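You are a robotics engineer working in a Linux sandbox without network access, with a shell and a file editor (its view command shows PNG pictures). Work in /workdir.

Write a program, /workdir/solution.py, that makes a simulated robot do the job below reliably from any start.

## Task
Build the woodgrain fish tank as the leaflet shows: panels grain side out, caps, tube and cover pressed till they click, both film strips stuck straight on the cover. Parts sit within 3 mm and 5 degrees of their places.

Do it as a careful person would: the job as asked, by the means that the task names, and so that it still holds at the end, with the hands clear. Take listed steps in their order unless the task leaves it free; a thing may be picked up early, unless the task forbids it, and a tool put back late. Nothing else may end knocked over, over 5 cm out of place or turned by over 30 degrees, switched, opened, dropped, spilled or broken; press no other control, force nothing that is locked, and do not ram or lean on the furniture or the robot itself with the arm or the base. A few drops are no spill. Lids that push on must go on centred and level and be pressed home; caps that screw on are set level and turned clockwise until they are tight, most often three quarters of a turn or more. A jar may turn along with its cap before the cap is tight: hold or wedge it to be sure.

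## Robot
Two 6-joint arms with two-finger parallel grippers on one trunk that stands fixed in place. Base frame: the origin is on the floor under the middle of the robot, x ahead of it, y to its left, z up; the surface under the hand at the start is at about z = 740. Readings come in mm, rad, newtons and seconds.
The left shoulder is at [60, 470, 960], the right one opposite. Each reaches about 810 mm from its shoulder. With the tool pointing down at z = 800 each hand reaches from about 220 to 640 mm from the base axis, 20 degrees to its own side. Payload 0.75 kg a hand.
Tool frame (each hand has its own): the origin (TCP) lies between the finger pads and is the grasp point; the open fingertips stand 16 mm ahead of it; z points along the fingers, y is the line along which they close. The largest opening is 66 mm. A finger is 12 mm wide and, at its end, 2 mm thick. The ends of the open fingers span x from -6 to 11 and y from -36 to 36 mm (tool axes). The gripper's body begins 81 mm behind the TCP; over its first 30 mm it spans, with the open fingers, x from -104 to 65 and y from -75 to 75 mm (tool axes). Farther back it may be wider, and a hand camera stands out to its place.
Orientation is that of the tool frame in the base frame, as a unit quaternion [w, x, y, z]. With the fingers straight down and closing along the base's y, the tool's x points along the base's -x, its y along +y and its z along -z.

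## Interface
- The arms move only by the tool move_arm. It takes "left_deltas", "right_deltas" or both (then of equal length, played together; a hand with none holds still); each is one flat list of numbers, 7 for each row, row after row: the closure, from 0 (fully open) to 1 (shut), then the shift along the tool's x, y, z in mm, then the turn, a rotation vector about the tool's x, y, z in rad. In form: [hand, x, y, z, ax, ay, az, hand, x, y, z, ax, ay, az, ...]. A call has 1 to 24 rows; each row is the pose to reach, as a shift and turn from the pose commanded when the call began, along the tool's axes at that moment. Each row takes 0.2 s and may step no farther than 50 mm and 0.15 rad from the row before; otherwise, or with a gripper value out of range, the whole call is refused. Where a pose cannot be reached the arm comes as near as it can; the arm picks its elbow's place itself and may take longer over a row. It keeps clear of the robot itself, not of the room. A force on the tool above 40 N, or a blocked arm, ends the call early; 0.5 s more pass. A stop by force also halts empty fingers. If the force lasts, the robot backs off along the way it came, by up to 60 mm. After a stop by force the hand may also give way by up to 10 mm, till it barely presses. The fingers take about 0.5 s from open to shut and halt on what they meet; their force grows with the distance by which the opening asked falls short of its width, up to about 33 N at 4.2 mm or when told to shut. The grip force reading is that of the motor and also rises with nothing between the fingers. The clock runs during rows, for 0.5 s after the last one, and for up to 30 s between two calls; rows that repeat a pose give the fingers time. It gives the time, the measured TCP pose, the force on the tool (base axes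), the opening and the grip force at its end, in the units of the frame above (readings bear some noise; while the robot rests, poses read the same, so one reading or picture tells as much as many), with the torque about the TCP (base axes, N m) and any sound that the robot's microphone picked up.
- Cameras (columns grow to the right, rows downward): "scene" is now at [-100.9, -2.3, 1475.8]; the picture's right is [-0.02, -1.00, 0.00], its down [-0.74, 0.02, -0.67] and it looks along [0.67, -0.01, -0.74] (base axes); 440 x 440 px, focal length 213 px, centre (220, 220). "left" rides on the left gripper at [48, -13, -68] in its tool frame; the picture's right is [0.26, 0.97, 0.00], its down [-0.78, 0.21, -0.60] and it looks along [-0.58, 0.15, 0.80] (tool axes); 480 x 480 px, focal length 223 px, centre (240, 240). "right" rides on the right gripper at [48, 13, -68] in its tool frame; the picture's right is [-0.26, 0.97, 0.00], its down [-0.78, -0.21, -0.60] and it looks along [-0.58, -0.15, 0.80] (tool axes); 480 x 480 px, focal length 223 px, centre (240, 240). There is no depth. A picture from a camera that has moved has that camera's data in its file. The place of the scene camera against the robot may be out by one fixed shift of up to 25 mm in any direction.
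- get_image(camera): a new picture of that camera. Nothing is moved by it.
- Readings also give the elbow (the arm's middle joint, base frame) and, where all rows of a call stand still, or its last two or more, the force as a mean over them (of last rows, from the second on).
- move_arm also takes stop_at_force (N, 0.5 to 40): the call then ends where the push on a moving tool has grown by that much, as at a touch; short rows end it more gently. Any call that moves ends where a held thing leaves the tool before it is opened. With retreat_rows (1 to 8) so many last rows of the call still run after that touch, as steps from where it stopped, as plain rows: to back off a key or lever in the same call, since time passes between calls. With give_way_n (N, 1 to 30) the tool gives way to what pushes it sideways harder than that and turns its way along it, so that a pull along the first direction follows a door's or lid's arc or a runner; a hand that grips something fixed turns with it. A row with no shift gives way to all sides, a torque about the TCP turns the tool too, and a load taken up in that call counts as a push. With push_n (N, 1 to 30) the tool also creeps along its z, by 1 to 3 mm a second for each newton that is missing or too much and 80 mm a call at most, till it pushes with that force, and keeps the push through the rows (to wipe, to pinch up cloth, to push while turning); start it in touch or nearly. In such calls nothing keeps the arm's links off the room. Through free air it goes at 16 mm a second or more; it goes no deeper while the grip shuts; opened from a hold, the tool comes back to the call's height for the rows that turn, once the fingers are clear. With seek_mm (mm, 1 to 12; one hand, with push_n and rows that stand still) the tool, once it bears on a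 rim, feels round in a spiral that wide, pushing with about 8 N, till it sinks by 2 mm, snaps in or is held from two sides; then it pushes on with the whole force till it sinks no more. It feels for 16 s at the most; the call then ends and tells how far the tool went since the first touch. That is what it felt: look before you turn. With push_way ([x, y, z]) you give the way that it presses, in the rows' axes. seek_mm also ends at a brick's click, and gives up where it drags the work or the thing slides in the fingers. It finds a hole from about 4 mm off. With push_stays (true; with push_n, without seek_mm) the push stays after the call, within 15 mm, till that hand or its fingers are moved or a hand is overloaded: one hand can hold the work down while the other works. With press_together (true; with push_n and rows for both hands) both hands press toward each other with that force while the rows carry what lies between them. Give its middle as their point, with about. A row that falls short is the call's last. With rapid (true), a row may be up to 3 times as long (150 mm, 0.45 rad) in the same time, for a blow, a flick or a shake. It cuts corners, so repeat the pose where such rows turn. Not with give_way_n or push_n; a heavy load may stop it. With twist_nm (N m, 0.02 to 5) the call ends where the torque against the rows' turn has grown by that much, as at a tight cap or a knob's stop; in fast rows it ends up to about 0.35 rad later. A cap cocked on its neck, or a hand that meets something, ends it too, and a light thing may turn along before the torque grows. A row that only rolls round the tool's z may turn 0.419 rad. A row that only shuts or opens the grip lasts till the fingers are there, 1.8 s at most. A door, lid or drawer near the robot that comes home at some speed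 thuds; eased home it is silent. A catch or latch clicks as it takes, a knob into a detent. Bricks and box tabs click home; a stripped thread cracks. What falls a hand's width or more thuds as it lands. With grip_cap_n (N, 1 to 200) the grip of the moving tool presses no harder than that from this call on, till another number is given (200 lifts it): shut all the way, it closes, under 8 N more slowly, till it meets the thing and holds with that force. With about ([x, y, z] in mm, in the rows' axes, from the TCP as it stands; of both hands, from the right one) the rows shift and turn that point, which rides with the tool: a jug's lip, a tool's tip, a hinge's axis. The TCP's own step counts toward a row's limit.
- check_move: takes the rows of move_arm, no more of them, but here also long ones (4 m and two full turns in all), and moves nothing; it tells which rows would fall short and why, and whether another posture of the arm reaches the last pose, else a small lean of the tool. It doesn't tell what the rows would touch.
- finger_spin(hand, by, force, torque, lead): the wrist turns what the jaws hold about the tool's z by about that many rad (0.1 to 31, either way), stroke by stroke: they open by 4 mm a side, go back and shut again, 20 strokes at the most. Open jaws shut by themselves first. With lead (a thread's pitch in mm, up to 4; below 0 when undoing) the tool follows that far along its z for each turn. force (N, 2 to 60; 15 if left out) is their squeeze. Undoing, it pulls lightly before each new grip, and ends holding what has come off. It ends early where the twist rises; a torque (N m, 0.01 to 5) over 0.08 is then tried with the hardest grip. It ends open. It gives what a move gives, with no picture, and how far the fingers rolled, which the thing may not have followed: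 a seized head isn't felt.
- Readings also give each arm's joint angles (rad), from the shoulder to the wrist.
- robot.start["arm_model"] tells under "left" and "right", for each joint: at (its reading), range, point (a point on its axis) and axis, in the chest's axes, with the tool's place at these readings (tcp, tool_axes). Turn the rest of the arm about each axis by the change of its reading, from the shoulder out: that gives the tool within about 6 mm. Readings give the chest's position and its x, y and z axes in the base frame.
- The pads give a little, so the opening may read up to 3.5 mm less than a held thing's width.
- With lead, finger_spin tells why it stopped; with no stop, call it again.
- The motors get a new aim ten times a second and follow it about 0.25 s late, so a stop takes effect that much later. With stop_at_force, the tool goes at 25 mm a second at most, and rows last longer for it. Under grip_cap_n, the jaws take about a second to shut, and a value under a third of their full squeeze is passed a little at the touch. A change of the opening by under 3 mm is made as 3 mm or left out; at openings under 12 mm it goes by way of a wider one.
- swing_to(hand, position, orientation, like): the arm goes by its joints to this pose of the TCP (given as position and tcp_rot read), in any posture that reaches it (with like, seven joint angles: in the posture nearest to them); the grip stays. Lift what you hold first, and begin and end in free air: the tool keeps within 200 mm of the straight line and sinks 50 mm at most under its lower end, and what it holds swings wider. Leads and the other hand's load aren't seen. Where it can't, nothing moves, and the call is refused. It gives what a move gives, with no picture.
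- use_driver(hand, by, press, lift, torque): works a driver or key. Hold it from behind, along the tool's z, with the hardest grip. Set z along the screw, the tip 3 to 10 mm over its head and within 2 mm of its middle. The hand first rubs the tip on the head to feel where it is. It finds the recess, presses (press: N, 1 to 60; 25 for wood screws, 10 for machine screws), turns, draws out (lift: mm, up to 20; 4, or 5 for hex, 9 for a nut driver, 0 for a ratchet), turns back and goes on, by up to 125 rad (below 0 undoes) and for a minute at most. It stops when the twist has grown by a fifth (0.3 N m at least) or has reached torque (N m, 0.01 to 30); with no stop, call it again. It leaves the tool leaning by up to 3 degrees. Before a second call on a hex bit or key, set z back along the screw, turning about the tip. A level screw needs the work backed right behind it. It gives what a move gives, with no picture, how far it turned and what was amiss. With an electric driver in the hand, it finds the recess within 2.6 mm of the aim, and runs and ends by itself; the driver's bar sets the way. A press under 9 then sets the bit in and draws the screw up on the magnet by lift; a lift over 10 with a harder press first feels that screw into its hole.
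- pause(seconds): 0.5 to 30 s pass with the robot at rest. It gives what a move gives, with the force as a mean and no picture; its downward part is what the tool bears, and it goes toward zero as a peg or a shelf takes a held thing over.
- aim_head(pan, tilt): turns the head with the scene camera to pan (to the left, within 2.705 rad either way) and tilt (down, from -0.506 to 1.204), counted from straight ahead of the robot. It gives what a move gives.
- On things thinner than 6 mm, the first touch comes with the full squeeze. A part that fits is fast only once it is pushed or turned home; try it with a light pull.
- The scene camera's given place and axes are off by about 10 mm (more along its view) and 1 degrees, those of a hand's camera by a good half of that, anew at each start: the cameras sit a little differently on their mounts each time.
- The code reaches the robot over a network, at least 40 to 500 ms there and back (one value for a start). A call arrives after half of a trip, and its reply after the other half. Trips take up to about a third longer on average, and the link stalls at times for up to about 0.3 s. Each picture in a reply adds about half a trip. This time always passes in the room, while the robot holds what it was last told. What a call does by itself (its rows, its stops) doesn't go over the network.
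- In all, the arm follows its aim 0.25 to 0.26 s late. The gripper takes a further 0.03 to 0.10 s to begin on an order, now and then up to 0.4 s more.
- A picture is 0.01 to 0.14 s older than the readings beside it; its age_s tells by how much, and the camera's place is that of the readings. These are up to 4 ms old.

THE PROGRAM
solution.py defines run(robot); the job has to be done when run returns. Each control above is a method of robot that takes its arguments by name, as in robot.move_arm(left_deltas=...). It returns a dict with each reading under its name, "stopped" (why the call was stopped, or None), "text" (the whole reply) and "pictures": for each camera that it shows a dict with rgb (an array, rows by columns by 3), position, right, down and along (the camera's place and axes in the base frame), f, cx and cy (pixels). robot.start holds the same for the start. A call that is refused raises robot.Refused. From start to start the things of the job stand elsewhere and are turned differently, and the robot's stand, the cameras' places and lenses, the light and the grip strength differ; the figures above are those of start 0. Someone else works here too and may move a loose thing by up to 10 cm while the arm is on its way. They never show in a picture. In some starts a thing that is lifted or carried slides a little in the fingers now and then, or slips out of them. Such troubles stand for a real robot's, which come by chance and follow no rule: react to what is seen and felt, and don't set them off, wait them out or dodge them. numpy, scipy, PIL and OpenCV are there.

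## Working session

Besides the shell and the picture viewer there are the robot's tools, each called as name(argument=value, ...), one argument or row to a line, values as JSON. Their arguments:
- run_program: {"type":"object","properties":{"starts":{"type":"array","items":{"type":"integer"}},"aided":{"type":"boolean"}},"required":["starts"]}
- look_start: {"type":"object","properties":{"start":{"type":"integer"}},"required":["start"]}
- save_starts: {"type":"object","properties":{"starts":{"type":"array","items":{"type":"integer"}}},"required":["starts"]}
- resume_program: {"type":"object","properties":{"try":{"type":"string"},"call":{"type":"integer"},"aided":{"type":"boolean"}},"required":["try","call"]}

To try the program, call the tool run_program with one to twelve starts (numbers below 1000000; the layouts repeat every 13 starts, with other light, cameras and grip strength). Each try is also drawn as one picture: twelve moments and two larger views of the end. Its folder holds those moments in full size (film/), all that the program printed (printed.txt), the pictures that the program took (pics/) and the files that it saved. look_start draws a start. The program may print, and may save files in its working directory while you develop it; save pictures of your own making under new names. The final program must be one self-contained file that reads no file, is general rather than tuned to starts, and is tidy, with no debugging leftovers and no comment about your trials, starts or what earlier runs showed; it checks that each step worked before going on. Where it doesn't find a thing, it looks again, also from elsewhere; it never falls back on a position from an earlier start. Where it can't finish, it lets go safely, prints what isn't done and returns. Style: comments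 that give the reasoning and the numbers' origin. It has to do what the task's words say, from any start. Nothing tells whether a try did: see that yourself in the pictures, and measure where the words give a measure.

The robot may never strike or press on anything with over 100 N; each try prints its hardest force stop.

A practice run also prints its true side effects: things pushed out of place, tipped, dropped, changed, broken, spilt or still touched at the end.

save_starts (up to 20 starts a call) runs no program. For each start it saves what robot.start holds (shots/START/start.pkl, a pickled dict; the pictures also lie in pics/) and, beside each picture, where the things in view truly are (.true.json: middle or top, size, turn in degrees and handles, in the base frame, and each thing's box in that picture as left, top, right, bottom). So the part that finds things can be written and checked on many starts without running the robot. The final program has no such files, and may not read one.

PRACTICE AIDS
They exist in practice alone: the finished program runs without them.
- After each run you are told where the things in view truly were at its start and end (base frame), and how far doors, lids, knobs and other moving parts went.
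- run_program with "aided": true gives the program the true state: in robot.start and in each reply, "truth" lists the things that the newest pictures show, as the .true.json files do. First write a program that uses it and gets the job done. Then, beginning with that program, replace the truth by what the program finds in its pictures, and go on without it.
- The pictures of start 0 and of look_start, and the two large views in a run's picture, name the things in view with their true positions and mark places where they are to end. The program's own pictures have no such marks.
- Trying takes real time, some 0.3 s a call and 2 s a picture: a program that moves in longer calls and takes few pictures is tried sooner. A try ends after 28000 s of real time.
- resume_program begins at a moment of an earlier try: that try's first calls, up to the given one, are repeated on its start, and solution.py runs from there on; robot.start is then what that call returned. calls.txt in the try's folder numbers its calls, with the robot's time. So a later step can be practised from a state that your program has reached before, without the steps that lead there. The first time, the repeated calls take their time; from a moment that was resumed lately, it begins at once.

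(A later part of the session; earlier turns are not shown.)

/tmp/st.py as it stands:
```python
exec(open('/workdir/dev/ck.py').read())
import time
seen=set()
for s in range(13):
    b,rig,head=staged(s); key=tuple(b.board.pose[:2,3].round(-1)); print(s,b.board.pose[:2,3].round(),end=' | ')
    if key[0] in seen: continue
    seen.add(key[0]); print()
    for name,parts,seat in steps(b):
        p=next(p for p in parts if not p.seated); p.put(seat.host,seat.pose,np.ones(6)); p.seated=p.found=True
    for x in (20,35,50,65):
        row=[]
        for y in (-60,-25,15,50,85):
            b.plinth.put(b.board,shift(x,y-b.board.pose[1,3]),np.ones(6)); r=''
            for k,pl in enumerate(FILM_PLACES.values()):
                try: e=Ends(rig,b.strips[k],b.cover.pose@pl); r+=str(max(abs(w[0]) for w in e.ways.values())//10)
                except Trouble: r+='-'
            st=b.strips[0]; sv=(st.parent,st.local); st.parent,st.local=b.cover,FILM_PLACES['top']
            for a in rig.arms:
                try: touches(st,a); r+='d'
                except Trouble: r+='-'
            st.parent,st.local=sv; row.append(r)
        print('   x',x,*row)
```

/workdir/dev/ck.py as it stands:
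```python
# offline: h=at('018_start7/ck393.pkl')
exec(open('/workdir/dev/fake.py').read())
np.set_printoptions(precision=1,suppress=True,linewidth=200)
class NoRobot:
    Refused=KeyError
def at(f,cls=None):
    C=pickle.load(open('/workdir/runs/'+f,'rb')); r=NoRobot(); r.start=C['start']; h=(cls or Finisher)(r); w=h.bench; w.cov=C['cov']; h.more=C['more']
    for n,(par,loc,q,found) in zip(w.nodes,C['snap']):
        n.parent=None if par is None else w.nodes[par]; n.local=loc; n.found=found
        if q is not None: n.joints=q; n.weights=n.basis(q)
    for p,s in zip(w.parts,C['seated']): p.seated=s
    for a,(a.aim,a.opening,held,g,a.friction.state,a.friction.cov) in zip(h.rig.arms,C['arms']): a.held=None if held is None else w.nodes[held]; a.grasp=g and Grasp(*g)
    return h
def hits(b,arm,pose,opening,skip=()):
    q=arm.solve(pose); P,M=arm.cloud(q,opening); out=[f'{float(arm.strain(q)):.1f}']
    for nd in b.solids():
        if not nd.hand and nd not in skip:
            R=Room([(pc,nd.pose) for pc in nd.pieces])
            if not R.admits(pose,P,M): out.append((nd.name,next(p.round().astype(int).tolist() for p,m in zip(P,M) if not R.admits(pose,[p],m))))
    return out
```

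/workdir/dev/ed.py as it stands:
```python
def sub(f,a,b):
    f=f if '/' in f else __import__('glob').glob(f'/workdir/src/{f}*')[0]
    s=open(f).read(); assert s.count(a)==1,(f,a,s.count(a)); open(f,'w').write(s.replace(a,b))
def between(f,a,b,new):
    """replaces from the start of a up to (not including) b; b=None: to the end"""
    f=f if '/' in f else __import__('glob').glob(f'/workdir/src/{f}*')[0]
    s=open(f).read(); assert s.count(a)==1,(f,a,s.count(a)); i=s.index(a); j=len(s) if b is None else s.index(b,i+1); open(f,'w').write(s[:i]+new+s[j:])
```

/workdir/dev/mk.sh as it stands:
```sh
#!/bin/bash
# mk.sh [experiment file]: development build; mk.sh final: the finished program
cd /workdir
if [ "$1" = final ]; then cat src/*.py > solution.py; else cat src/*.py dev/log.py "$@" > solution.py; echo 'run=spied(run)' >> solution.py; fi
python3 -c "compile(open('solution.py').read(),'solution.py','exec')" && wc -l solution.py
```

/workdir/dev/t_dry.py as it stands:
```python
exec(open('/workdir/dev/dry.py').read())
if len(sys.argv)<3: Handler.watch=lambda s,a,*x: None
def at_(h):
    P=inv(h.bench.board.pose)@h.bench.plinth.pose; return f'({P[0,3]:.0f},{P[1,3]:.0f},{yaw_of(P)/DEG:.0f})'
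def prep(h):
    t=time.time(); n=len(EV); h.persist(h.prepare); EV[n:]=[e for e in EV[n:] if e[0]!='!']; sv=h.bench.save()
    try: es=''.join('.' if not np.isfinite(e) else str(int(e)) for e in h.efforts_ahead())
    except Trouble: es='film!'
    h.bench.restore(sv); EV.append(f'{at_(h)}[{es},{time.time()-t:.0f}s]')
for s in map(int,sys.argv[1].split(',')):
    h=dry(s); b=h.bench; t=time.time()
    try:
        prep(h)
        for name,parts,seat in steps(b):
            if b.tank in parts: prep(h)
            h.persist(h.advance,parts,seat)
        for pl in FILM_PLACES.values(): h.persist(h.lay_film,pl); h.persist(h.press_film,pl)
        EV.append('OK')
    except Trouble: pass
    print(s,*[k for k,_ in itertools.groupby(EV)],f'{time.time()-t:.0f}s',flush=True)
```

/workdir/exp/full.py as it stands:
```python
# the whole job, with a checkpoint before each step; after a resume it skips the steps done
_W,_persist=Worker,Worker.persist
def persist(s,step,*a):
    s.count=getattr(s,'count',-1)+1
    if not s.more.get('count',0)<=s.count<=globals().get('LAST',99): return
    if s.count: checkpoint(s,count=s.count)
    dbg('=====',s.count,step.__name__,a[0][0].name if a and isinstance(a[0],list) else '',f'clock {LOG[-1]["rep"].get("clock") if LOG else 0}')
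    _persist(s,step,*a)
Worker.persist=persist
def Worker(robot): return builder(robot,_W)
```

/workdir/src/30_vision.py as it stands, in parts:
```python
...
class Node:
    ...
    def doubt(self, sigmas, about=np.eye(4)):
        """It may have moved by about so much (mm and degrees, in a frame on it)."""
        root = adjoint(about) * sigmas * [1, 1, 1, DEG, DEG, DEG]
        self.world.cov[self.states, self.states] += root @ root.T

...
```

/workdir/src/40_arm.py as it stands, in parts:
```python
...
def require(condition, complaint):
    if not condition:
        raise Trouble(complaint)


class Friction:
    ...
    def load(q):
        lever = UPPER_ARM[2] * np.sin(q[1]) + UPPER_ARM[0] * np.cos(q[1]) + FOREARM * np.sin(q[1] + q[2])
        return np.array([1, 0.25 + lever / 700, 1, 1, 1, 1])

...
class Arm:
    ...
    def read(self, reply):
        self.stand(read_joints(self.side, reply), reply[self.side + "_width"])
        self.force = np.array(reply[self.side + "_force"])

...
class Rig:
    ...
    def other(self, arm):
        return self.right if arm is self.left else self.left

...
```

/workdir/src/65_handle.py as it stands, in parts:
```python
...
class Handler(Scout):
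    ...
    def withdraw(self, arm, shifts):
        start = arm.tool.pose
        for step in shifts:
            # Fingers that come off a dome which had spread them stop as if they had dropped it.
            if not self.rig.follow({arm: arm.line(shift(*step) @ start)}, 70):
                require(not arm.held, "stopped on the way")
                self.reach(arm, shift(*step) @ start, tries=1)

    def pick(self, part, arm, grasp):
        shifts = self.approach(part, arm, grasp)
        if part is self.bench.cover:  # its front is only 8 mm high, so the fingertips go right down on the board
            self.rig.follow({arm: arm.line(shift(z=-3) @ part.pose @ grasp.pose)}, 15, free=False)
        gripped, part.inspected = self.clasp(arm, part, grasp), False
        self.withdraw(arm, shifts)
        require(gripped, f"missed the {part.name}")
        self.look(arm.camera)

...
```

```bash
cd /workdir && cat > dev/moved.py <<'EOF'
# what got moved: holders' largest displacement per run, and losses
import sys,glob,pickle,numpy as np,os
for f in [f for a in sys.argv[1:] for f in sorted(glob.glob(f'/workdir/runs/{a}*/log.pkl'))]:
    D=pickle.load(open(f,'rb')); first={}; last={}
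    if len(D['log'])<150: continue
    for e in D['log']:
        for t in e['rep'].get('truth') or []:
            first.setdefault(t['name'],t); last[t['name']]=t
    print(f.split('/')[-2],*[f"{n}:{np.subtract(last[n]['centre'],first[n]['centre'])[:2].astype(int)}/{last[n]['yaw']-first[n]['yaw']:.0f}" for n in first if not any(k in n for k in('woodgrain','corner cap','lamp tube','light cover','tank')) and np.abs(np.subtract(last[n]['centre'],first[n]['centre'])).max()>0])
print(list(first))
EOF
python3 dev/moved.py 029 03; grep -h "has been moved" runs/0[23]*/dbg.txt | cut -d' ' -f2- | sort | uniq -c; grep -n "class Fixture" -A12 src/30_vision.py; grep -n "class Node" -A75 src/30_vision.py
```

```text
029_start47 wooden panel stand:[-2  0]/0 waxed film block:[-1 -1]/1
029_start49 wooden panel stand:[-2  0]/0 waxed film block:[-1  0]/0
029_start50 wooden tube rest:[1 0]/0 wooden panel stand:[-2  0]/0 waxed film block:[ 0 -1]/0
029_start52 wooden tube rest:[2 0]/0 folded teal t-shirt:[17  5]/-2 wooden panel stand:[-1  0]/0 waxed film block:[-1  0]/0
029_start53 wooden tube rest:[-2  0]/0 wooden panel stand:[-3  0]/0
029_start54 wooden panel stand:[3 0]/0 waxed film block:[ 0 -1]/0
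029_start55 waxed film block:[-1  0]/0 wooden panel stand:[-8  3]/-2
029_start56 wooden panel stand:[-2  0]/0
030_start53
031_start47
032_start55 waxed film block:[-1  0]/0 wooden panel stand:[-2  1]/0
032_start56 wooden panel stand:[-1  0]/0
032_start57 wooden tube rest:[3 0]/-1 folded teal t-shirt:[17  5]/-2 wooden panel stand:[1 0]/0 waxed film block:[-3  0]/1
032_start58 wooden panel stand:[-4  1]/0 waxed film block:[-3  0]/1 green project board:[-1  0]/0
032_start59 wooden tube rest:[3 0]/0 waxed film block:[-1  1]/0 wooden panel stand:[-1  0]/0
032_start60 wooden tube rest:[1 0]/0 wooden panel stand:[-3  0]/0 waxed film block:[ 0 -1]/0
032_start61 wooden panel stand:[1 0]/0
032_start63 wooden tube rest:[2 0]/0 folded teal t-shirt:[17  5]/-2 wooden panel stand:[-1  0]/0 waxed film block:[-6  2]/3
032_start65 folded teal t-shirt:[17  5]/-2
032_start66 wooden tube rest:[-1  0]/0 wooden panel stand:[-2  0]/0
033_start57 folded teal t-shirt:[17  5]/-2 wooden panel stand:[1 0]/1 waxed film block:[-2 -1]/0
033_start58 wooden tube rest:[2 0]/1 wooden panel stand:[-1  1]/0 waxed film block:[-1  1]/0
033_start61 wooden tube rest:[2 0]/0 wooden panel stand:[-3  0]/0 waxed film block:[-1  1]/0
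033_start62 wooden tube rest:[-1  0]/0 wooden panel stand:[3 0]/0
033_start63 wooden tube rest:[2 0]/0 wooden panel stand:[-2  1]/0 waxed film block:[ 0 -1]/0
033_start64 wooden panel stand:[-5  1]/0
033_start73 wooden panel stand:[-7  1]/-1 waxed film block:[-1 -1]/0
034_start57 wooden panel stand:[-3  0]/0 waxed film block:[-1 -1]/0
034_start61 wooden panel stand:[1 0]/0 waxed film block:[-1  1]/-1 green project board:[0 1]/0
034_start68 wooden panel stand:[-7  1]/0 waxed film block:[-1 -1]/0
034_start69 wooden panel stand:[-2  0]/0 waxed film block:[-1 -2]/0
034_start71 waxed film block:[-1  1]/0 wooden tube rest:[2 0]/0 wooden panel stand:[-1  1]/1
034_start77 wooden tube rest:[1 0]/0 wooden panel stand:[-3  1]/0 waxed film block:[-2  0]/0
034_start79 wooden tube rest:[1 1]/-2 wooden panel stand:[2 0]/0 waxed film block:[1 1]/-1
034_start86 wooden tube rest:[1 0]/-1 wooden panel stand:[2 0]/0 waxed film block:[-1  0]/0
['fish tank plinth', 'long woodgrain panel', 'short woodgrain panel', 'small clear tank', 'small tank hood', 'small woodgrain film strip', 'corner cap', 'lamp tube', 'light cover', 'wooden tube rest', 'folded teal t-shirt', 'wooden panel stand', 'waxed film block', 'green project board', 'woodgrain fish tank leaflet', 'orange towel']
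      1 TROUBLE the cover has been moved
      1 TROUBLE the hood has been moved
      3 TROUBLE the plinth has been moved
58:class Fixture(Node):
59-    """A frame whose pose on its parent is known exactly."""
60-
61-    size = 0
62-
63-    def nudge(self, change):
64-        pass
65-
66-
67-class Tool(Node):
68-    """The true tool frame: the read joint angles plus errors in three groups.
69-
70-    Six fixed offsets, four sags in proportion to the weight's lever about a
8:class Node:
9-    """A frame that rides on its parent, with six states for the error of its pose."""
10-
11-    size, found = 6, True
12-
13-    def __init__(self, world, name, parent=None, local=np.eye(4), pieces=()):
14-        self.world, self.name, self.parent, self.pieces = world, name, parent, list(pieces)
15-        self.local = local.copy()
16-        self.states = world.enrol(self)
17-
18-    @property
19-    def pose(self):
20-        return self.local if self.parent is None else self.parent.pose @ self.local
21-
22-    def gain(self):
23-        """The frame's twist in the base for a change of each state."""
24-        G = np.zeros((6, len(self.world.cov))) if self.parent is None else self.parent.gain()
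25-        G[:, self.states] = adjoint(self.pose)[:, :self.size]
26-        return G
27-
28-    def nudge(self, change):
29-        self.local = self.local @ twist(change)
30-
31-    def doubt(self, sigmas, about=np.eye(4)):
32-        """It may have moved by about so much (mm and degrees, in a frame on it)."""
33-        root = adjoint(about) * sigmas * [1, 1, 1, DEG, DEG, DEG]
34-        self.world.cov[self.states, self.states] += root @ root.T
35-
36-    def put(self, parent, local, sigmas, about=np.eye(4)):
37-        """Starts anew from a pose on a parent."""
38-        self.parent, self.local = parent, local.copy()
39-        self.world.cov[self.states, :] = self.world.cov[:, self.states] = 0
40-        self.doubt(sigmas, about)
41-
42-    def hand_to(self, parent):
43-        """Changes the carrier, keeping the pose and all that is known of it."""
44-        F = np.eye(len(self.world.cov))
45-        F[self.states] = np.linalg.solve(adjoint(self.pose), self.gain() - parent.gain())
46-        self.parent, self.local = parent, inv(parent.pose) @ self.pose
47-        self.world.cov = F @ self.world.cov @ F.T
48-
49-    @property
50-    def hand(self):
51-        """The tool that carries it, if any."""
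52-        return self if isinstance(self, Tool) else self.parent and self.parent.hand
53-
54-    def rides_on(self, other):
55-        return self is other or (self.parent is not None and self.parent.rides_on(other))
56-
57-
58-class Fixture(Node):
59-    """A frame whose pose on its parent is known exactly."""
60-
61-    size = 0
62-
63-    def nudge(self, change):
64-        pass
65-
66-
67-class Tool(Node):
68-    """The true tool frame: the read joint angles plus errors in three groups.
69-
70-    Six fixed offsets, four sags in proportion to the weight's lever about a
71-    joint, and six loose angles (play, load) that are renewed as the arm moves.
72-    The offsets' 0.04 rad each add up to the 2 to 6 degrees that the robot is said to be off."""
73-
74-    size = 16
75-    LOOSE = np.array([1.5, 1.5, 2.5, 3, 3, 3.5]) * 1e-3
76-
77-    def __init__(self, world, side):
78-        stand = Node(world, side + " shoulder", None, shift(*shoulder(side)))
79-        stand.doubt([2, 2, 2, 0.4, 0.4, 0])
80-        super().__init__(world, side + " hand", stand)
81-        self.side, self.joints, self.local = side, np.zeros(6), np.zeros(self.size)
82-        self.weights = self.basis(self.joints)
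83-        world.cov[self.states, self.states] = np.diag(np.r_[np.full(6, 0.04), np.full(4, 0.01), self.LOOSE] ** 2)
```

```bash
cd /workdir && python3 - <<'EOF'
exec(open('/workdir/dev/ed.py').read())
sub('65','''        self.withdraw(arm, shifts)
        require(gripped, f"missed the {part.name}")
''','''        for other in self.bench.panels:
            if part in self.bench.panels and other.parent is self.bench.rack:
                other.doubt([2.5, 0.5, 0, 0, 1.5, 0.5])  # shutting on one panel, the fingers may shove the whole rack
        self.withdraw(arm, shifts)
        require(gripped, f"missed the {part.name}")
''')
EOF
(python3 dev/t_dry.py 0,1,2,3,4,5,6 > /tmp/d1.txt 2>&1 &  python3 dev/t_dry.py 7,8,9,10,11,12 > /tmp/d2.txt 2>&1; wait); cat /tmp/d1.txt /tmp/d2.txt
```

```text
0 slide (31,-14,0)[00000000000000,3s] panL >ho panL capL Pl16 capR Pr8 capR Pl0 capR Pr0 (31,-14,0)[000000,1s] tanL hooR tubR Pr45 covR Pr30 film OK 17s
1 slide (14,-12,0)[10000000010101,39s] panL >ho panL capL Pl16 capR Pr24 capR Pl0 capR Pr0 (14,-12,0)[010101,2s] tanL hooR tubR Pl45 covR Pl30 film OK 51s
2 slide (30,-13,-0)[00000000000000,5s] panL >ho panL capL Pl8 capR Pr16 capL Pl0 capR Pr0 (30,-13,-0)[000000,1s] tanL hooR tubR Pl38 covR Pl30 film OK 18s
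3 slide (30,-0,-8)[10010000010011,29s] panL >ho panL >ho panL capL Pl24 capR Pr16 capR Pl0 capR Pr0 slide (33,-14,-0)[000000,3s] tanL hooR tubR Pr60 covR Pr37 film OK 49s
<string>:15: RuntimeWarning: invalid value encountered in arccos
4 slide (30,-25,0)[00000000001100,15s] panL capL Pl8 capR Pr24 capR Plnan capR Pr8 (30,-25,0)[001100,1s] tanL hooR tubR Pl30 covR Pl23 film OK 23s
5 slide (31,-26,0)[00000000001100,17s] panL capL Pl8 capR Pr24 capR Pl0 capR >set capR Pr8 (31,-26,0)[001100,1s] tanL hooR tubR Pl30 covR Pl23 film OK 77s
6 slide (22,-25,-4)[10000000030000,36s] panL >ho panL >ho panL capL Pl24 capR Pr16 capR Pl8 capR Pr0 (22,-25,-4)[030000,3s] tanL hooR >set hooR tubR Pr52 covR Pr38 film OK 57s
<string>:15: RuntimeWarning: invalid value encountered in arccos
7 slide (30,-13,-0)[00000000000000,3s] panL >ho panL capL Pl8 capR Pr16 capR Plnan capR Pr0 (30,-13,-0)[000000,1s] tanL hooR tubR Pl38 covR Pl30 film OK 17s
8 slide (14,-12,0)[10000000001101,41s] panL >ho panL capL Pl16 capR Pr24 capR Pl0 capR Pr8 (14,-12,0)[001101,1s] tanL hooR tubR Pl52 covR Pl30 film OK 55s
9 (40,14,-3)[00000000000000,2s] panL capL Pl8 capR Pr24 capR Pl0 capR Pr0 (40,14,-3)[000000,1s] tanL hooR tubR Pl38 covR Pl30 film OK 9s
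10 slide (30,-13,-0)[00000000000000,5s] panL >ho panL capL Pl8 capR Pr16 capR Pl0 capR Pr0 (30,-13,-0)[000000,1s] tanL hooR tubR Pl38 covR Pl30 film OK 19s
11 slide (30,-13,-0)[00000000030000,33s] panL >ho panL capL Pl8 capR Pr16 capR Pl0 capR Pr0 (30,-13,-0)[030000,1s] tanL hooR >set hooR tubR Pl38 covR Pl30 film OK 48s
12 slide (22,-25,-4)[10000000000000,25s] panL >ho panL >ho panL capL Pl24 capR Pr16 capR Pl0 capR Pr0 (22,-25,-4)[000000,1s] tanL hooR tubR Pr53 covR Pr38 film OK 43s
```

```bash
cd /workdir && tar czf bak/11.tgz src dev exp && dev/mk.sh exp/full.py && df -h . | tail -1
```

```text
2620 solution.py
/dev/vda        252G   17G   66G  20% /
```

run_program(
  starts=[96,94,97,99,103,102,104,92,93,95,98,101],
  aided=true,
)

```text
start 96: the program ran to its end; ended at 1688 s after 763 calls; force stops 0; side effects: none; picture: runs/035_start96/film.png
truly, at the start (base frame, mm): fish tank plinth middle [483.0, 122.0, 777.0], turned -84.0 degrees; long woodgrain panel middle [394.0, 380.0, 777.0], turned -90.0 degrees; long woodgrain panel middle [432.0, 380.0, 777.0], turned -90.0 degrees; short woodgrain panel middle [318.0, 380.0, 777.0], turned -90.0 degrees; short woodgrain panel middle [356.0, 380.0, 777.0], turned -90.0 degrees; small clear tank middle [537.0, 370.0, 809.0], turned -90.0 degrees; small tank hood middle [599.0, -252.0, 764.0], turned 179.0 degrees; small woodgrain film strip middle [310.0, 100.0, 772.0], turned -90.0 degrees; small woodgrain film strip middle [365.0, 100.0, 772.0], turned -90.0 degrees; corner cap middle [323.0, -89.0, 758.0], turned 101.0 degrees; corner cap middle [588.0, -48.0, 758.0], turned 33.0 degrees; corner cap middle [605.0, -101.0, 758.0], turned -17.0 degrees; corner cap middle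 [633.0, -131.0, 748.0], turned -104.0 degrees; lamp tube middle [335.0, -200.0, 768.0], turned -90.0 degrees; light cover middle [417.0, -200.0, 764.0], turned -90.0 degrees; wooden tube rest middle [335.0, -200.0, 761.0], turned -90.0 degrees
truly, at the end (base frame, mm): fish tank plinth middle [472.0, 91.0, 777.0], turned -91.0 degrees; long woodgrain panel middle [405.0, 92.0, 777.0], turned -91.0 degrees; short woodgrain panel middle [473.0, 198.0, 777.0], turned 179.0 degrees; small clear tank middle [472.0, 91.0, 817.0], turned -91.0 degrees; small tank hood middle [473.0, 90.0, 887.0], turned -91.0 degrees; small woodgrain film strip middle [514.0, 90.0, 912.0], turned -91.0 degrees; small woodgrain film strip middle [485.0, 90.0, 899.0], turned -91.0 degrees; corner cap middle [406.0, 199.0, 807.0], turned 21.0 degrees; light cover middle [503.0, 89.0, 896.0], turned -91.0 degrees; wooden panel stand middle [373.0, 381.0, 758.0], turned -90.0 degrees; wooden tube rest middle [335.0, -200.0, 761.0], turned -90.0 degrees; folded teal t-shirt middle [479.0, -669.0, 769.0], turned -89.0 degrees; folded teal t-shirt middle [496.0, -664.0, 749.0], turned -91.0 degrees
The fish tank is built.
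calls 763 pics 188 real 1884 in calls 1494

start 94: the program ran to its end; ended at 1374 s after 620 calls; force stops 0; side effects: none; picture: runs/035_start94/film.png
truly, at the start (base frame, mm): fish tank plinth middle [546.0, 25.0, 777.0], turned -81.0 degrees; long woodgrain panel middle [444.0, 280.0, 777.0], turned -90.0 degrees; long woodgrain panel middle [482.0, 280.0, 777.0], turned -90.0 degrees; short woodgrain panel middle [368.0, 280.0, 777.0], turned -90.0 degrees; short woodgrain panel middle [406.0, 280.0, 777.0], turned -90.0 degrees; small clear tank middle [587.0, 270.0, 809.0], turned -90.0 degrees; small tank hood middle [676.0, -338.0, 763.0], turned -94.0 degrees; small woodgrain film strip middle [360.0, 0.0, 772.0], turned -90.0 degrees; small woodgrain film strip middle [415.0, 0.0, 772.0], turned -90.0 degrees; corner cap middle [384.0, 86.0, 758.0], turned -150.0 degrees; corner cap middle [561.0, -138.0, 758.0], turned 163.0 degrees; corner cap middle [519.0, -217.0, 758.0], turned 96.0 degrees; corner cap middle [592.0, -173.0, 758.0], turned 12.0 degrees; lamp tube middle [385.0, -300.0, 768.0], turned -90.0 degrees; light cover middle [467.0, -300.0, 764.0], turned -90.0 degrees; waxed film block middle [388.0, 0.0, 761.0], turned -90.0 degrees
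truly, at the end (base frame, mm): fish tank plinth middle [519.0, -9.0, 777.0], turned -87.0 degrees; long woodgrain panel middle [452.0, -12.0, 777.0], turned -87.0 degrees; short woodgrain panel middle [524.0, -116.0, 777.0], turned 3.0 degrees; small clear tank middle [519.0, -9.0, 817.0], turned -87.0 degrees; small tank hood middle [520.0, -8.0, 887.0], turned -87.0 degrees; small woodgrain film strip middle [360.0, 0.0, 772.0], turned -90.0 degrees; small woodgrain film strip middle [415.0, 0.0, 772.0], turned -90.0 degrees; corner cap middle [457.0, -120.0, 807.0], turned -28.0 degrees; lamp tube middle [555.0, -6.0, 892.0], turned -87.0 degrees; light cover middle [611.0, -282.0, 764.0], turned -85.0 degrees; wooden tube rest middle [386.0, -300.0, 761.0], turned -90.0 degrees; wooden panel stand middle [424.0, 280.0, 758.0], turned -90.0 degrees
Gave up: no hand can take it there. Not done: the cover, laying the film strip on the top, pressing the film strip on the top, laying the film strip on the slope, pressing the film strip on the slope.
calls 620 pics 200 real 2274 in calls 1113

start 97: the program ran to its end; ended at 1273 s after 643 calls; force stops 0; side effects: none; picture: runs/035_start97/film.png
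truly, at the start (base frame, mm): fish tank plinth middle [545.0, 19.0, 777.0], turned -85.0 degrees; long woodgrain panel middle [444.0, 280.0, 777.0], turned -90.0 degrees; long woodgrain panel middle [482.0, 280.0, 777.0], turned -90.0 degrees; short woodgrain panel middle [368.0, 280.0, 777.0], turned -90.0 degrees; short woodgrain panel middle [406.0, 280.0, 777.0], turned -90.0 degrees; small clear tank middle [587.0, 270.0, 809.0], turned -90.0 degrees; small tank hood middle [627.0, -358.0, 764.0], turned 102.0 degrees; small woodgrain film strip middle [360.0, 0.0, 772.0], turned -90.0 degrees; small woodgrain film strip middle [415.0, 0.0, 772.0], turned -90.0 degrees; corner cap middle [327.0, -169.0, 758.0], turned -146.0 degrees; corner cap middle [559.0, -188.0, 758.0], turned -172.0 degrees; corner cap middle [492.0, -154.0, 758.0], turned 127.0 degrees; corner cap middle [618.0, -175.0, 758.0], turned -91.0 degrees; lamp tube middle [385.0, -300.0, 768.0], turned -90.0 degrees; light cover middle [467.0, -300.0, 764.0], turned -90.0 degrees; wooden tube rest middle [385.0, -300.0, 761.0], turned -90.0 degrees
truly, at the end (base frame, mm): fish tank plinth middle [512.0, -20.0, 777.0], turned -93.0 degrees; long woodgrain panel middle [445.0, -16.0, 777.0], turned -93.0 degrees; short woodgrain panel middle [518.0, 86.0, 777.0], turned 177.0 degrees; short woodgrain panel middle [506.0, -127.0, 777.0], turned -3.0 degrees; small clear tank middle [513.0, -20.0, 817.0], turned -93.0 degrees; small tank hood middle [513.0, -21.0, 887.0], turned -93.0 degrees; small woodgrain film strip middle [553.0, -24.0, 912.0], turned -93.0 degrees; small woodgrain film strip middle [526.0, -22.0, 901.0], turned -93.0 degrees; corner cap middle [439.0, -124.0,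 807.0], turned -10.0 degrees; light cover middle [543.0, -22.0, 896.0], turned -93.0 degrees; wooden tube rest middle [385.0, -300.0, 761.0], turned -90.0 degrees; wooden panel stand middle [424.0, 281.0, 758.0], turned -90.0 degrees
The fish tank is built.
calls 643 pics 165 real 1607 in calls 1208

start 99: the program ran to its end; ended at 1224 s after 596 calls; force stops 0; side effects: none; picture: runs/035_start99/film.png
truly, at the start (base frame, mm): fish tank plinth middle [565.0, 31.0, 777.0], turned 88.0 degrees; long woodgrain panel middle [444.0, 330.0, 777.0], turned -90.0 degrees; long woodgrain panel middle [482.0, 330.0, 777.0], turned -90.0 degrees; short woodgrain panel middle [368.0, 330.0, 777.0], turned -90.0 degrees; short woodgrain panel middle [406.0, 330.0, 777.0], turned -90.0 degrees; small clear tank middle [587.0, 320.0, 809.0], turned -90.0 degrees; small tank hood middle [612.0, -297.0, 764.0], turned -96.0 degrees; small woodgrain film strip middle [360.0, 50.0, 772.0], turned -90.0 degrees; small woodgrain film strip middle [415.0, 50.0, 772.0], turned -90.0 degrees; corner cap middle [373.0, -40.0, 758.0], turned -10.0 degrees; corner cap middle [415.0, -102.0, 758.0], turned -90.0 degrees; corner cap middle [615.0, -139.0, 758.0], turned 172.0 degrees; corner cap middle [576.0, -116.0, 758.0], turned 153.0 degrees; lamp tube middle [385.0, -250.0, 768.0], turned -90.0 degrees; light cover middle [467.0, -250.0, 764.0], turned -90.0 degrees; wooden tube rest middle [385.0, -250.0, 761.0], turned -90.0 degrees
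truly, at the end (base frame, mm): fish tank plinth middle [513.0, 36.0, 777.0], turned 91.0 degrees; long woodgrain panel middle [446.0, 35.0, 777.0], turned -89.0 degrees; short woodgrain panel middle [512.0, 143.0, 777.0], turned -179.0 degrees; short woodgrain panel middle [515.0, -70.0, 777.0], turned 1.0 degrees; small clear tank middle [513.0, 36.0, 817.0], turned -89.0 degrees; small tank hood middle [513.0, 35.0, 887.0], turned -89.0 degrees; small woodgrain film strip middle [555.0, 35.0, 911.0], turned -89.0 degrees; small woodgrain film strip middle [526.0, 35.0, 900.0], turned -89.0 degrees; corner cap middle [444.0, 142.0, 808.0], turned 133.0 degrees; light cover middle [543.0, 35.0, 896.0], turned -89.0 degrees; wooden panel stand middle [422.0, 331.0, 758.0], turned -90.0 degrees; wooden tube rest middle [384.0, -250.0, 761.0], turned -90.0 degrees; folded teal t-shirt middle [529.0, -719.0, 769.0], turned -89.0 degrees
The fish tank is built.
calls 596 pics 152 real 1523 in calls 1170

start 103: the program ran to its end; ended at 1301 s after 601 calls; force stops 0; side effects: none; picture: runs/035_start103/film.png
truly, at the start (base frame, mm): fish tank plinth middle [550.0, 0.0, 777.0], turned -90.0 degrees; long woodgrain panel middle [444.0, 280.0, 777.0], turned -90.0 degrees; long woodgrain panel middle [482.0, 280.0, 777.0], turned -90.0 degrees; short woodgrain panel middle [368.0, 280.0, 777.0], turned -90.0 degrees; short woodgrain panel middle [406.0, 280.0, 777.0], turned -90.0 degrees; small clear tank middle [587.0, 270.0, 809.0], turned -90.0 degrees; small tank hood middle [669.0, -363.0, 764.0], turned -58.0 degrees; small woodgrain film strip middle [360.0, 0.0, 772.0], turned -90.0 degrees; small woodgrain film strip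 middle [415.0, 0.0, 772.0], turned -90.0 degrees; corner cap middle [329.0, -261.0, 758.0], turned 141.0 degrees; corner cap middle [397.0, -194.0, 758.0], turned -180.0 degrees; corner cap middle [393.0, -143.0, 758.0], turned -158.0 degrees; corner cap middle [631.0, -152.0, 758.0], turned -153.0 degrees; lamp tube middle [385.0, -300.0, 768.0], turned -90.0 degrees; light cover middle [467.0, -300.0, 764.0], turned -90.0 degrees; waxed film block middle [388.0, 0.0, 761.0], turned -90.0 degrees
truly, at the end (base frame, mm): fish tank plinth middle [527.0, -17.0, 777.0], turned -89.0 degrees; long woodgrain panel middle [460.0, -19.0, 777.0], turned -89.0 degrees; short woodgrain panel middle [525.0, 89.0, 777.0], turned -179.0 degrees; short woodgrain panel middle [529.0, -124.0, 777.0], turned 1.0 degrees; small clear tank middle [527.0, -18.0, 817.0], turned -89.0 degrees; small tank hood middle [528.0, -19.0, 887.0], turned -89.0 degrees; small woodgrain film strip middle [570.0, -17.0, 911.0], turned -89.0 degrees; small woodgrain film strip middle [541.0, -19.0, 900.0], turned -89.0 degrees; corner cap middle [458.0, 89.0, 807.0], turned -120.0 degrees; corner cap middle [461.0, -126.0, 807.0], turned 134.0 degrees; light cover middle [558.0, -18.0, 896.0], turned -89.0 degrees; wooden tube rest middle [387.0, -300.0, 761.0], turned -91.0 degrees; wooden panel stand middle [423.0, 281.0, 758.0], turned -90.0 degrees
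The fish tank is built.
calls 601 pics 151 real 1569 in calls 1232

start 102: the program ran to its end; ended at 1509 s after 622 calls; force stops 0; side effects: none; picture: runs/035_start102/film.png
truly, at the start (base frame, mm): fish tank plinth middle [500.0, 50.0, 777.0], turned -90.0 degrees; long woodgrain panel middle [394.0, 330.0, 777.0], turned -90.0 degrees; long woodgrain panel middle [432.0, 330.0, 777.0], turned -90.0 degrees; short woodgrain panel middle [318.0, 330.0, 777.0], turned -90.0 degrees; short woodgrain panel middle [356.0, 330.0, 777.0], turned -90.0 degrees; small clear tank middle [537.0, 320.0, 809.0], turned -90.0 degrees; small tank hood middle [641.0, -266.0, 763.0], turned 5.0 degrees; small woodgrain film strip middle [310.0, 50.0, 772.0], turned -90.0 degrees; small woodgrain film strip middle [365.0, 50.0, 772.0], turned -90.0 degrees; corner cap middle [356.0, -74.0, 758.0], turned -114.0 degrees; corner cap middle [513.0, -93.0, 758.0], turned -157.0 degrees; corner cap middle [422.0, -114.0, 758.0], turned -76.0 degrees; corner cap middle [596.0, -125.0, 758.0], turned 163.0 degrees; lamp tube middle [335.0, -250.0, 768.0], turned -90.0 degrees; light cover middle [451.0, -264.0, 764.0], turned 101.0 degrees; waxed film block middle [337.0, 50.0, 761.0], turned -90.0 degrees
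truly, at the end (base frame, mm): fish tank plinth middle [471.0, 33.0, 777.0], turned -90.0 degrees; long woodgrain panel middle [404.0, 33.0, 777.0], turned -90.0 degrees; short woodgrain panel middle [470.0, 140.0, 777.0], turned -180.0 degrees; short woodgrain panel middle [471.0, -74.0, 777.0], turned 0.0 degrees; small clear tank middle [472.0, 32.0, 817.0], turned -89.0 degrees; small tank hood middle [473.0, 32.0, 887.0], turned -89.0 degrees; small woodgrain film strip middle [513.0, 33.0, 912.0], turned -89.0 degrees; small woodgrain film strip middle [485.0, 31.0, 900.0], turned -89.0 degrees; corner cap middle [402.0, 140.0, 807.0], turned 175.0 degrees; light cover middle [503.0, 32.0, 896.0], turned -89.0 degrees; wooden panel stand middle [375.0, 330.0, 758.0], turned -90.0 degrees; wooden tube rest middle [336.0, -250.0, 761.0], turned -90.0 degrees; folded teal t-shirt middle [479.0, -719.0, 769.0], turned -89.0 degrees; folded teal t-shirt middle [496.0, -714.0, 749.0], turned -91.0 degrees
The fish tank is built.
calls 622 pics 159 real 1724 in calls 1408

start 104: the program ran to its end; ended at 1294 s after 680 calls; force stops 0; side effects: none; picture: runs/035_start104/film.png
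truly, at the start (base frame, mm): fish tank plinth middle [509.0, 30.0, 777.0], turned -90.0 degrees; long woodgrain panel middle [394.0, 280.0, 777.0], turned -90.0 degrees; long woodgrain panel middle [432.0, 280.0, 777.0], turned -90.0 degrees; short woodgrain panel middle [318.0, 280.0, 777.0], turned -90.0 degrees; short woodgrain panel middle [356.0, 280.0, 777.0], turned -90.0 degrees; small clear tank middle [537.0, 270.0, 809.0], turned -90.0 degrees; small tank hood middle [530.0, -344.0, 764.0], turned 92.0 degrees; small woodgrain film strip middle [310.0, 0.0, 772.0], turned -90.0 degrees; small woodgrain film strip middle [365.0, 0.0, 772.0], turned -90.0 degrees; corner cap middle [318.0, 111.0, 758.0], turned -24.0 degrees; corner cap middle [344.0, -188.0, 758.0], turned -176.0 degrees; corner cap middle [697.0, -268.0, 749.0], turned 96.0 degrees; corner cap middle [374.0, -146.0, 758.0], turned 137.0 degrees; lamp tube middle [335.0, -300.0, 768.0], turned -90.0 degrees; light cover middle [401.0, -342.0, 764.0], turned 88.0 degrees; waxed film block middle [338.0, 0.0, 761.0], turned -90.0 degrees
truly, at the end (base frame, mm): fish tank plinth middle [475.0, -12.0, 777.0], turned -91.0 degrees; long woodgrain panel middle [407.0, -12.0, 777.0], turned -91.0 degrees; short woodgrain panel middle [475.0, 95.0, 777.0], turned 180.0 degrees; short woodgrain panel middle [474.0, -119.0, 777.0], turned 0.0 degrees; small clear tank middle [474.0, -12.0, 817.0], turned -91.0 degrees; small tank hood middle [474.0, -13.0, 887.0], turned -91.0 degrees; small woodgrain film strip middle [514.0, -13.0, 912.0], turned -91.0 degrees; small woodgrain film strip middle [486.0, -14.0, 900.0], turned -91.0 degrees; light cover middle [504.0, -14.0, 896.0], turned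 -90.0 degrees; wooden tube rest middle [337.0, -300.0, 761.0], turned -90.0 degrees; wooden panel stand middle [375.0, 280.0, 758.0], turned -90.0 degrees
The fish tank is built.
calls 680 pics 174 real 1470 in calls 1216

start 92: the program ran to its end; ended at 1363 s after 616 calls; force stops 0; side effects: none; picture: runs/035_start92/film.png
truly, at the start (base frame, mm): fish tank plinth middle [548.0, 47.0, 777.0], turned -89.0 degrees; long woodgrain panel middle [440.0, 326.0, 777.0], turned -89.0 degrees; long woodgrain panel middle [478.0, 326.0, 777.0], turned -89.0 degrees; short woodgrain panel middle [364.0, 325.0, 777.0], turned -89.0 degrees; short woodgrain panel middle [402.0, 326.0, 777.0], turned -89.0 degrees; small clear tank middle [582.0, 317.0, 809.0], turned -89.0 degrees; small tank hood middle [630.0, -256.0, 764.0], turned -10.0 degrees; small woodgrain film strip middle [358.0, 45.0, 772.0], turned -89.0 degrees; small woodgrain film strip middle [413.0, 46.0, 772.0], turned -89.0 degrees; corner cap middle [366.0, -59.0, 758.0], turned -95.0 degrees; corner cap middle [419.0, -128.0, 758.0], turned 9.0 degrees; corner cap middle [455.0, -133.0, 758.0], turned -104.0 degrees; corner cap middle [580.0, -110.0, 758.0], turned 71.0 degrees; lamp tube middle [386.0, -255.0, 768.0], turned -89.0 degrees; light cover middle [467.0, -334.0, 764.0], turned -88.0 degrees; waxed film block middle [385.0, 45.0, 761.0], turned -89.0 degrees
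truly, at the end (base frame, mm): fish tank plinth middle [507.0, 34.0, 777.0], turned -90.0 degrees; long woodgrain panel middle [440.0, 34.0, 777.0], turned -90.0 degrees; short woodgrain panel middle [506.0, 141.0, 777.0], turned -180.0 degrees; short woodgrain panel middle [507.0, -73.0, 777.0], turned 0.0 degrees; small clear tank middle [508.0, 34.0, 817.0], turned -90.0 degrees; small tank hood middle [508.0, 33.0, 887.0], turned -90.0 degrees; small woodgrain film strip middle [547.0, 34.0, 912.0], turned -89.0 degrees; small woodgrain film strip middle [521.0, 34.0, 901.0], turned -89.0 degrees; corner cap middle [439.0, 141.0, 807.0], turned -52.0 degrees; light cover middle [538.0, 33.0, 896.0], turned -90.0 degrees; wooden panel stand middle [420.0, 326.0, 758.0], turned -89.0 degrees; wooden tube rest middle [387.0, -254.0, 761.0], turned -90.0 degrees
The fish tank is built.
calls 616 pics 154 real 1619 in calls 1261

start 93: the program ran to its end; ended at 1437 s after 734 calls; force stops 0; side effects: none; picture: runs/035_start93/film.png
truly, at the start (base frame, mm): fish tank plinth middle [500.0, 50.0, 777.0], turned -90.0 degrees; long woodgrain panel middle [394.0, 330.0, 777.0], turned -90.0 degrees; long woodgrain panel middle [432.0, 330.0, 777.0], turned -90.0 degrees; short woodgrain panel middle [318.0, 330.0, 777.0], turned -90.0 degrees; short woodgrain panel middle [356.0, 330.0, 777.0], turned -90.0 degrees; small clear tank middle [537.0, 320.0, 809.0], turned -90.0 degrees; small tank hood middle [540.0, -250.0, 764.0], turned -90.0 degrees; small woodgrain film strip middle [310.0, 50.0, 772.0], turned -90.0 degrees; small woodgrain film strip middle [365.0, 50.0, 772.0], turned -90.0 degrees; corner cap middle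 [366.0, 191.0, 758.0], turned 52.0 degrees; corner cap middle [359.0, -83.0, 758.0], turned 98.0 degrees; corner cap middle [415.0, -102.0, 758.0], turned -90.0 degrees; corner cap middle [364.0, -127.0, 758.0], turned 159.0 degrees; lamp tube middle [335.0, -250.0, 768.0], turned -90.0 degrees; light cover middle [417.0, -250.0, 764.0], turned -90.0 degrees; wooden tube rest middle [335.0, -250.0, 761.0], turned -90.0 degrees
truly, at the end (base frame, mm): fish tank plinth middle [470.0, 41.0, 777.0], turned -89.0 degrees; long woodgrain panel middle [536.0, 43.0, 777.0], turned 91.0 degrees; long woodgrain panel middle [403.0, 40.0, 777.0], turned -89.0 degrees; short woodgrain panel middle [467.0, 148.0, 777.0], turned -179.0 degrees; short woodgrain panel middle [473.0, -66.0, 777.0], turned 1.0 degrees; small clear tank middle [470.0, 41.0, 817.0], turned -89.0 degrees; small tank hood middle [469.0, 40.0, 887.0], turned -89.0 degrees; small woodgrain film strip middle [510.0, 42.0, 912.0], turned -88.0 degrees; small woodgrain film strip middle [481.0, 42.0, 900.0], turned -88.0 degrees; corner cap middle [400.0, 147.0, 807.0], turned -128.0 degrees; light cover middle [499.0, 40.0, 896.0], turned -89.0 degrees; wooden panel stand middle [377.0, 330.0, 758.0], turned -90.0 degrees; wooden tube rest middle [337.0, -250.0, 761.0], turned -90.0 degrees; folded teal t-shirt middle [479.0, -719.0, 769.0], turned -89.0 degrees; folded teal t-shirt middle [496.0, -714.0, 749.0], turned -91.0 degrees
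The fish tank is built.
calls 734 pics 187 real 1582 in calls 1344

start 95: the program ran to its end; ended at 1473 s after 727 calls; force stops 0; side effects: none; picture: runs/035_start95/film.png
truly, at the start (base frame, mm): fish tank plinth middle [534.0, 95.0, 777.0], turned -90.0 degrees; long woodgrain panel middle [394.0, 380.0, 777.0], turned -90.0 degrees; long woodgrain panel middle [432.0, 380.0, 777.0], turned -90.0 degrees; short woodgrain panel middle [318.0, 380.0, 777.0], turned -90.0 degrees; short woodgrain panel middle [356.0, 380.0, 777.0], turned -90.0 degrees; small clear tank middle [537.0, 370.0, 809.0], turned -90.0 degrees; small tank hood middle [589.0, -282.0, 764.0], turned -117.0 degrees; small woodgrain film strip middle [310.0, 100.0, 772.0], turned -90.0 degrees; small woodgrain film strip middle [365.0, 100.0, 772.0], turned -90.0 degrees; corner cap middle [336.0, 9.0, 758.0], turned -164.0 degrees; corner cap middle [550.0, -68.0, 758.0], turned 78.0 degrees; corner cap middle [587.0, -45.0, 758.0], turned -172.0 degrees; corner cap middle [433.0, -65.0, 758.0], turned -135.0 degrees; lamp tube middle [335.0, -200.0, 768.0], turned -90.0 degrees; light cover middle [417.0, -200.0, 764.0], turned -90.0 degrees; wooden tube rest middle [335.0, -200.0, 761.0], turned -90.0 degrees
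truly, at the end (base frame, mm): fish tank plinth middle [468.0, 71.0, 777.0], turned -89.0 degrees; long woodgrain panel middle [534.0, 72.0, 777.0], turned 91.0 degrees; long woodgrain panel middle [401.0, 71.0, 777.0], turned -89.0 degrees; short woodgrain panel middle [467.0, 178.0, 777.0], turned -179.0 degrees; short woodgrain panel middle [470.0, -36.0, 777.0], turned 1.0 degrees; small clear tank middle [468.0, 71.0, 817.0], turned -89.0 degrees; small tank hood middle [469.0, 70.0, 887.0], turned -89.0 degrees; small woodgrain film strip middle [511.0, 72.0, 912.0], turned -90.0 degrees; small woodgrain film strip middle [482.0, 70.0, 901.0], turned -90.0 degrees; corner cap middle [399.0, 177.0, 807.0], turned -69.0 degrees; light cover middle [499.0, 70.0, 896.0], turned -89.0 degrees; wooden panel stand middle [375.0, 380.0, 758.0], turned -90.0 degrees; wooden tube rest middle [336.0, -200.0, 761.0], turned -90.0 degrees; folded teal t-shirt middle [479.0, -669.0, 769.0], turned -89.0 degrees; folded teal t-shirt middle [496.0, -664.0, 749.0], turned -91.0 degrees
The fish tank is built.
calls 727 pics 180 real 1645 in calls 1393

start 98: the program ran to its end; ended at 1079 s after 562 calls; force stops 0; side effects: none; picture: runs/035_start98/film.png
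truly, at the start (base frame, mm): fish tank plinth middle [531.0, 50.0, 777.0], turned -94.0 degrees; long woodgrain panel middle [394.0, 330.0, 777.0], turned -90.0 degrees; long woodgrain panel middle [432.0, 330.0, 777.0], turned -90.0 degrees; short woodgrain panel middle [318.0, 330.0, 777.0], turned -90.0 degrees; short woodgrain panel middle [356.0, 330.0, 777.0], turned -90.0 degrees; small clear tank middle [537.0, 320.0, 809.0], turned -90.0 degrees; small tank hood middle [572.0, -307.0, 764.0], turned -83.0 degrees; small woodgrain film strip middle [310.0, 50.0, 772.0], turned -90.0 degrees; small woodgrain film strip middle [365.0, 50.0, 772.0], turned -90.0 degrees; corner cap middle [276.0, -162.0, 758.0], turned -51.0 degrees; corner cap middle [478.0, -156.0, 758.0], turned 42.0 degrees; corner cap middle [544.0, -163.0, 758.0], turned 115.0 degrees; corner cap middle [501.0, -98.0, 758.0], turned -176.0 degrees; lamp tube middle [335.0, -250.0, 768.0], turned -90.0 degrees; light cover middle [417.0, -250.0, 764.0], turned -90.0 degrees; waxed film block middle [338.0, 50.0, 761.0], turned -90.0 degrees
truly, at the end (base frame, mm): fish tank plinth middle [475.0, 36.0, 777.0], turned -90.0 degrees; long woodgrain panel middle [408.0, 35.0, 777.0], turned -90.0 degrees; short woodgrain panel middle [476.0, -71.0, 777.0], turned 0.0 degrees; short woodgrain panel middle [474.0, 143.0, 777.0], turned -180.0 degrees; small clear tank middle [475.0, 35.0, 817.0], turned -90.0 degrees; small tank hood middle [474.0, 34.0, 887.0], turned -90.0 degrees; small woodgrain film strip middle [517.0, 34.0, 912.0], turned -90.0 degrees; small woodgrain film strip middle [486.0, 36.0, 900.0], turned -90.0 degrees; corner cap middle [407.0, 143.0, 807.0], turned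 93.0 degrees; light cover middle [504.0, 34.0, 896.0], turned -90.0 degrees; wooden panel stand middle [376.0, 330.0, 758.0], turned -90.0 degrees; wooden tube rest middle [337.0, -250.0, 761.0], turned -90.0 degrees; folded teal t-shirt middle [479.0, -719.0, 769.0], turned -89.0 degrees; folded teal t-shirt middle [496.0, -714.0, 749.0], turned -91.0 degrees
The fish tank is built.
calls 562 pics 145 real 1236 in calls 1043

start 101: the program ran to its end; ended at 1138 s after 589 calls; force stops 0; side effects: none; picture: runs/035_start101/film.png
truly, at the start (base frame, mm): fish tank plinth middle [500.0, 50.0, 777.0], turned -90.0 degrees; long woodgrain panel middle [394.0, 330.0, 777.0], turned -90.0 degrees; long woodgrain panel middle [432.0, 330.0, 777.0], turned -90.0 degrees; short woodgrain panel middle [318.0, 330.0, 777.0], turned -90.0 degrees; short woodgrain panel middle [356.0, 330.0, 777.0], turned -90.0 degrees; small clear tank middle [537.0, 320.0, 809.0], turned -90.0 degrees; small tank hood middle [590.0, -252.0, 764.0], turned -5.0 degrees; small woodgrain film strip middle [310.0, 50.0, 772.0], turned -90.0 degrees; small woodgrain film strip middle [365.0, 50.0, 772.0], turned -90.0 degrees; corner cap middle [286.0, -157.0, 758.0], turned 114.0 degrees; corner cap middle [426.0, -113.0, 758.0], turned -43.0 degrees; corner cap middle [525.0, -123.0, 758.0], turned 102.0 degrees; corner cap middle [471.0, -126.0, 758.0], turned 11.0 degrees; lamp tube middle [335.0, -250.0, 768.0], turned -90.0 degrees; light cover middle [417.0, -250.0, 764.0], turned -90.0 degrees; wooden tube rest middle [335.0, -250.0, 761.0], turned -90.0 degrees
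truly, at the end (base frame, mm): fish tank plinth middle [476.0, 35.0, 777.0], turned -90.0 degrees; long woodgrain panel middle [409.0, 35.0, 777.0], turned -90.0 degrees; short woodgrain panel middle [477.0, 141.0, 777.0], turned 180.0 degrees; short woodgrain panel middle [474.0, -72.0, 777.0], turned 0.0 degrees; small clear tank middle [476.0, 35.0, 817.0], turned -90.0 degrees; small tank hood middle [476.0, 34.0, 887.0], turned -90.0 degrees; small woodgrain film strip middle [516.0, 34.0, 911.0], turned -90.0 degrees; small woodgrain film strip middle [488.0, 35.0, 900.0], turned -90.0 degrees; corner cap middle [542.0, -73.0, 807.0], turned -107.0 degrees; corner cap middle [409.0, 143.0, 807.0], turned 150.0 degrees; light cover middle [506.0, 34.0, 896.0], turned -90.0 degrees; wooden panel stand middle [374.0, 331.0, 758.0], turned -90.0 degrees; wooden tube rest middle [338.0, -250.0, 761.0], turned -90.0 degrees; folded teal t-shirt middle [479.0, -719.0, 769.0], turned -89.0 degrees; folded teal t-shirt middle [496.0, -714.0, 749.0], turned -91.0 degrees
The fish tank is built.
calls 589 pics 149 real 1322 in calls 1112
```

```bash
cd /workdir; python3 dev/st.py 035 | sed -E 's/ \| (cap|hood|cover)@[0-9]+:[0-9p,]{1,12}( |$)/ /g; s/ \| (cap|hood|cover)@[0-9]+:[0-9p,]{1,12}( |$)/ /g'; python3 dev/fs.py 035
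```

```text
92 | hood@364:2p,1,2p,2p 
93 | lost cap@54 | lost strip@271 | !the cap won't click@322 | !the cap won't click@368 | cover@565:1p,0,0p
94 | lost plinth,panel@84 | !the work has been moved@85 | !the cap needed a closer look@193 | lost hood@250 | cap@293:8p,7p,7p,8p,1,1p | >> 7 (right hand): the held thing left the tool; the commanded@478 | !stopped on the way@478 | >> 8 (right hand): the held thing left the tool; the commanded@501 | !stopped on the way@501 | !a part isn't in sight@533 | !no hand can take it there@620
95 | cap@183:8p,8p,8p,2,2p,2p | !the cap won't click@273 | >> 3 (right hand): the held thing left the tool; the commanded@316 | !the cap won't click@369 | !the cap has turned in the fingers@388 | cap@433:8p,8p,8p,2,2p 
96 | !the cap won't click@257 | !the cap won't click@307 | !the cap needed a closer look@412 
97 | cap@284:8p,8p,2,2p,1p | !the cover has turned in the finger@457 
98 
99 | cap@285:8p,8p,2,2p,1p 
101 | hood@351:4p,3p,3p,2,3p,3p 
102 | lost strip@178 | cap@315:9p,8p,8p,8p,2,2p | hood@397:3p,3p,2,1p,1p
103 | cover@434:1p,1,1p
104 | !the cap won't click@286 | !the cap won't click@335 | cover@512:1p,0,0p
035_start101 [-1.   0.  -0.5] 0 [-0.7  1.   0.2] 0 seen -0.2,-1.1 0.1,-0.2
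035_start102 [-1.   0.8  0.5] 0 [-0.7 -0.7  0.2] 0 seen -0.2,0.6 0.4,-1.3
035_start103 [ 1.   0.8 -0.5] 0 [-0.  -0.7 -0.5] 0 seen -0.8,0.1 0.1,-1.6
035_start104 [-1.   1.   0.5] -1 [-0.7  0.   0.2] -1 seen -0.3,-0.3 0.2,-0.8
035_start92 [-2.   1.   0.5] 1 [0.7 1.  0.2] 1 seen -2.1,0. -0.2,0.4
035_start93 [0.  1.8 0.5] 1 [-0.7  2.3  0.2] 1 seen 0.5,0.4 0.4,1.1
035_start95 [1.  1.8 0.5] -1 [0.7 0.3 0.2] -1 seen 0.5,1.2 0.5,-0.7
035_start96 [-0.   1.2  0.5] 0 [-1.4  0.7 -0.5] 0 seen -0.1,-0.4 -1.6,-1.2
035_start97 [-0.9 -1.5  0.5] 0 [ 0.7 -0.9  0.2] 0 seen -1.8,-1.1 0.2,-1.5
035_start98 [2.  0.  0.5] 0 [-0.7  2.   0.2] 0 seen 1.3,-1. -0.5,0.6
035_start99 [ 1.  -0.2 -0.5] 0 [ 0.   0.3 -0.5] 0 seen 0.1,-1.2 -0.2,-0.7
```

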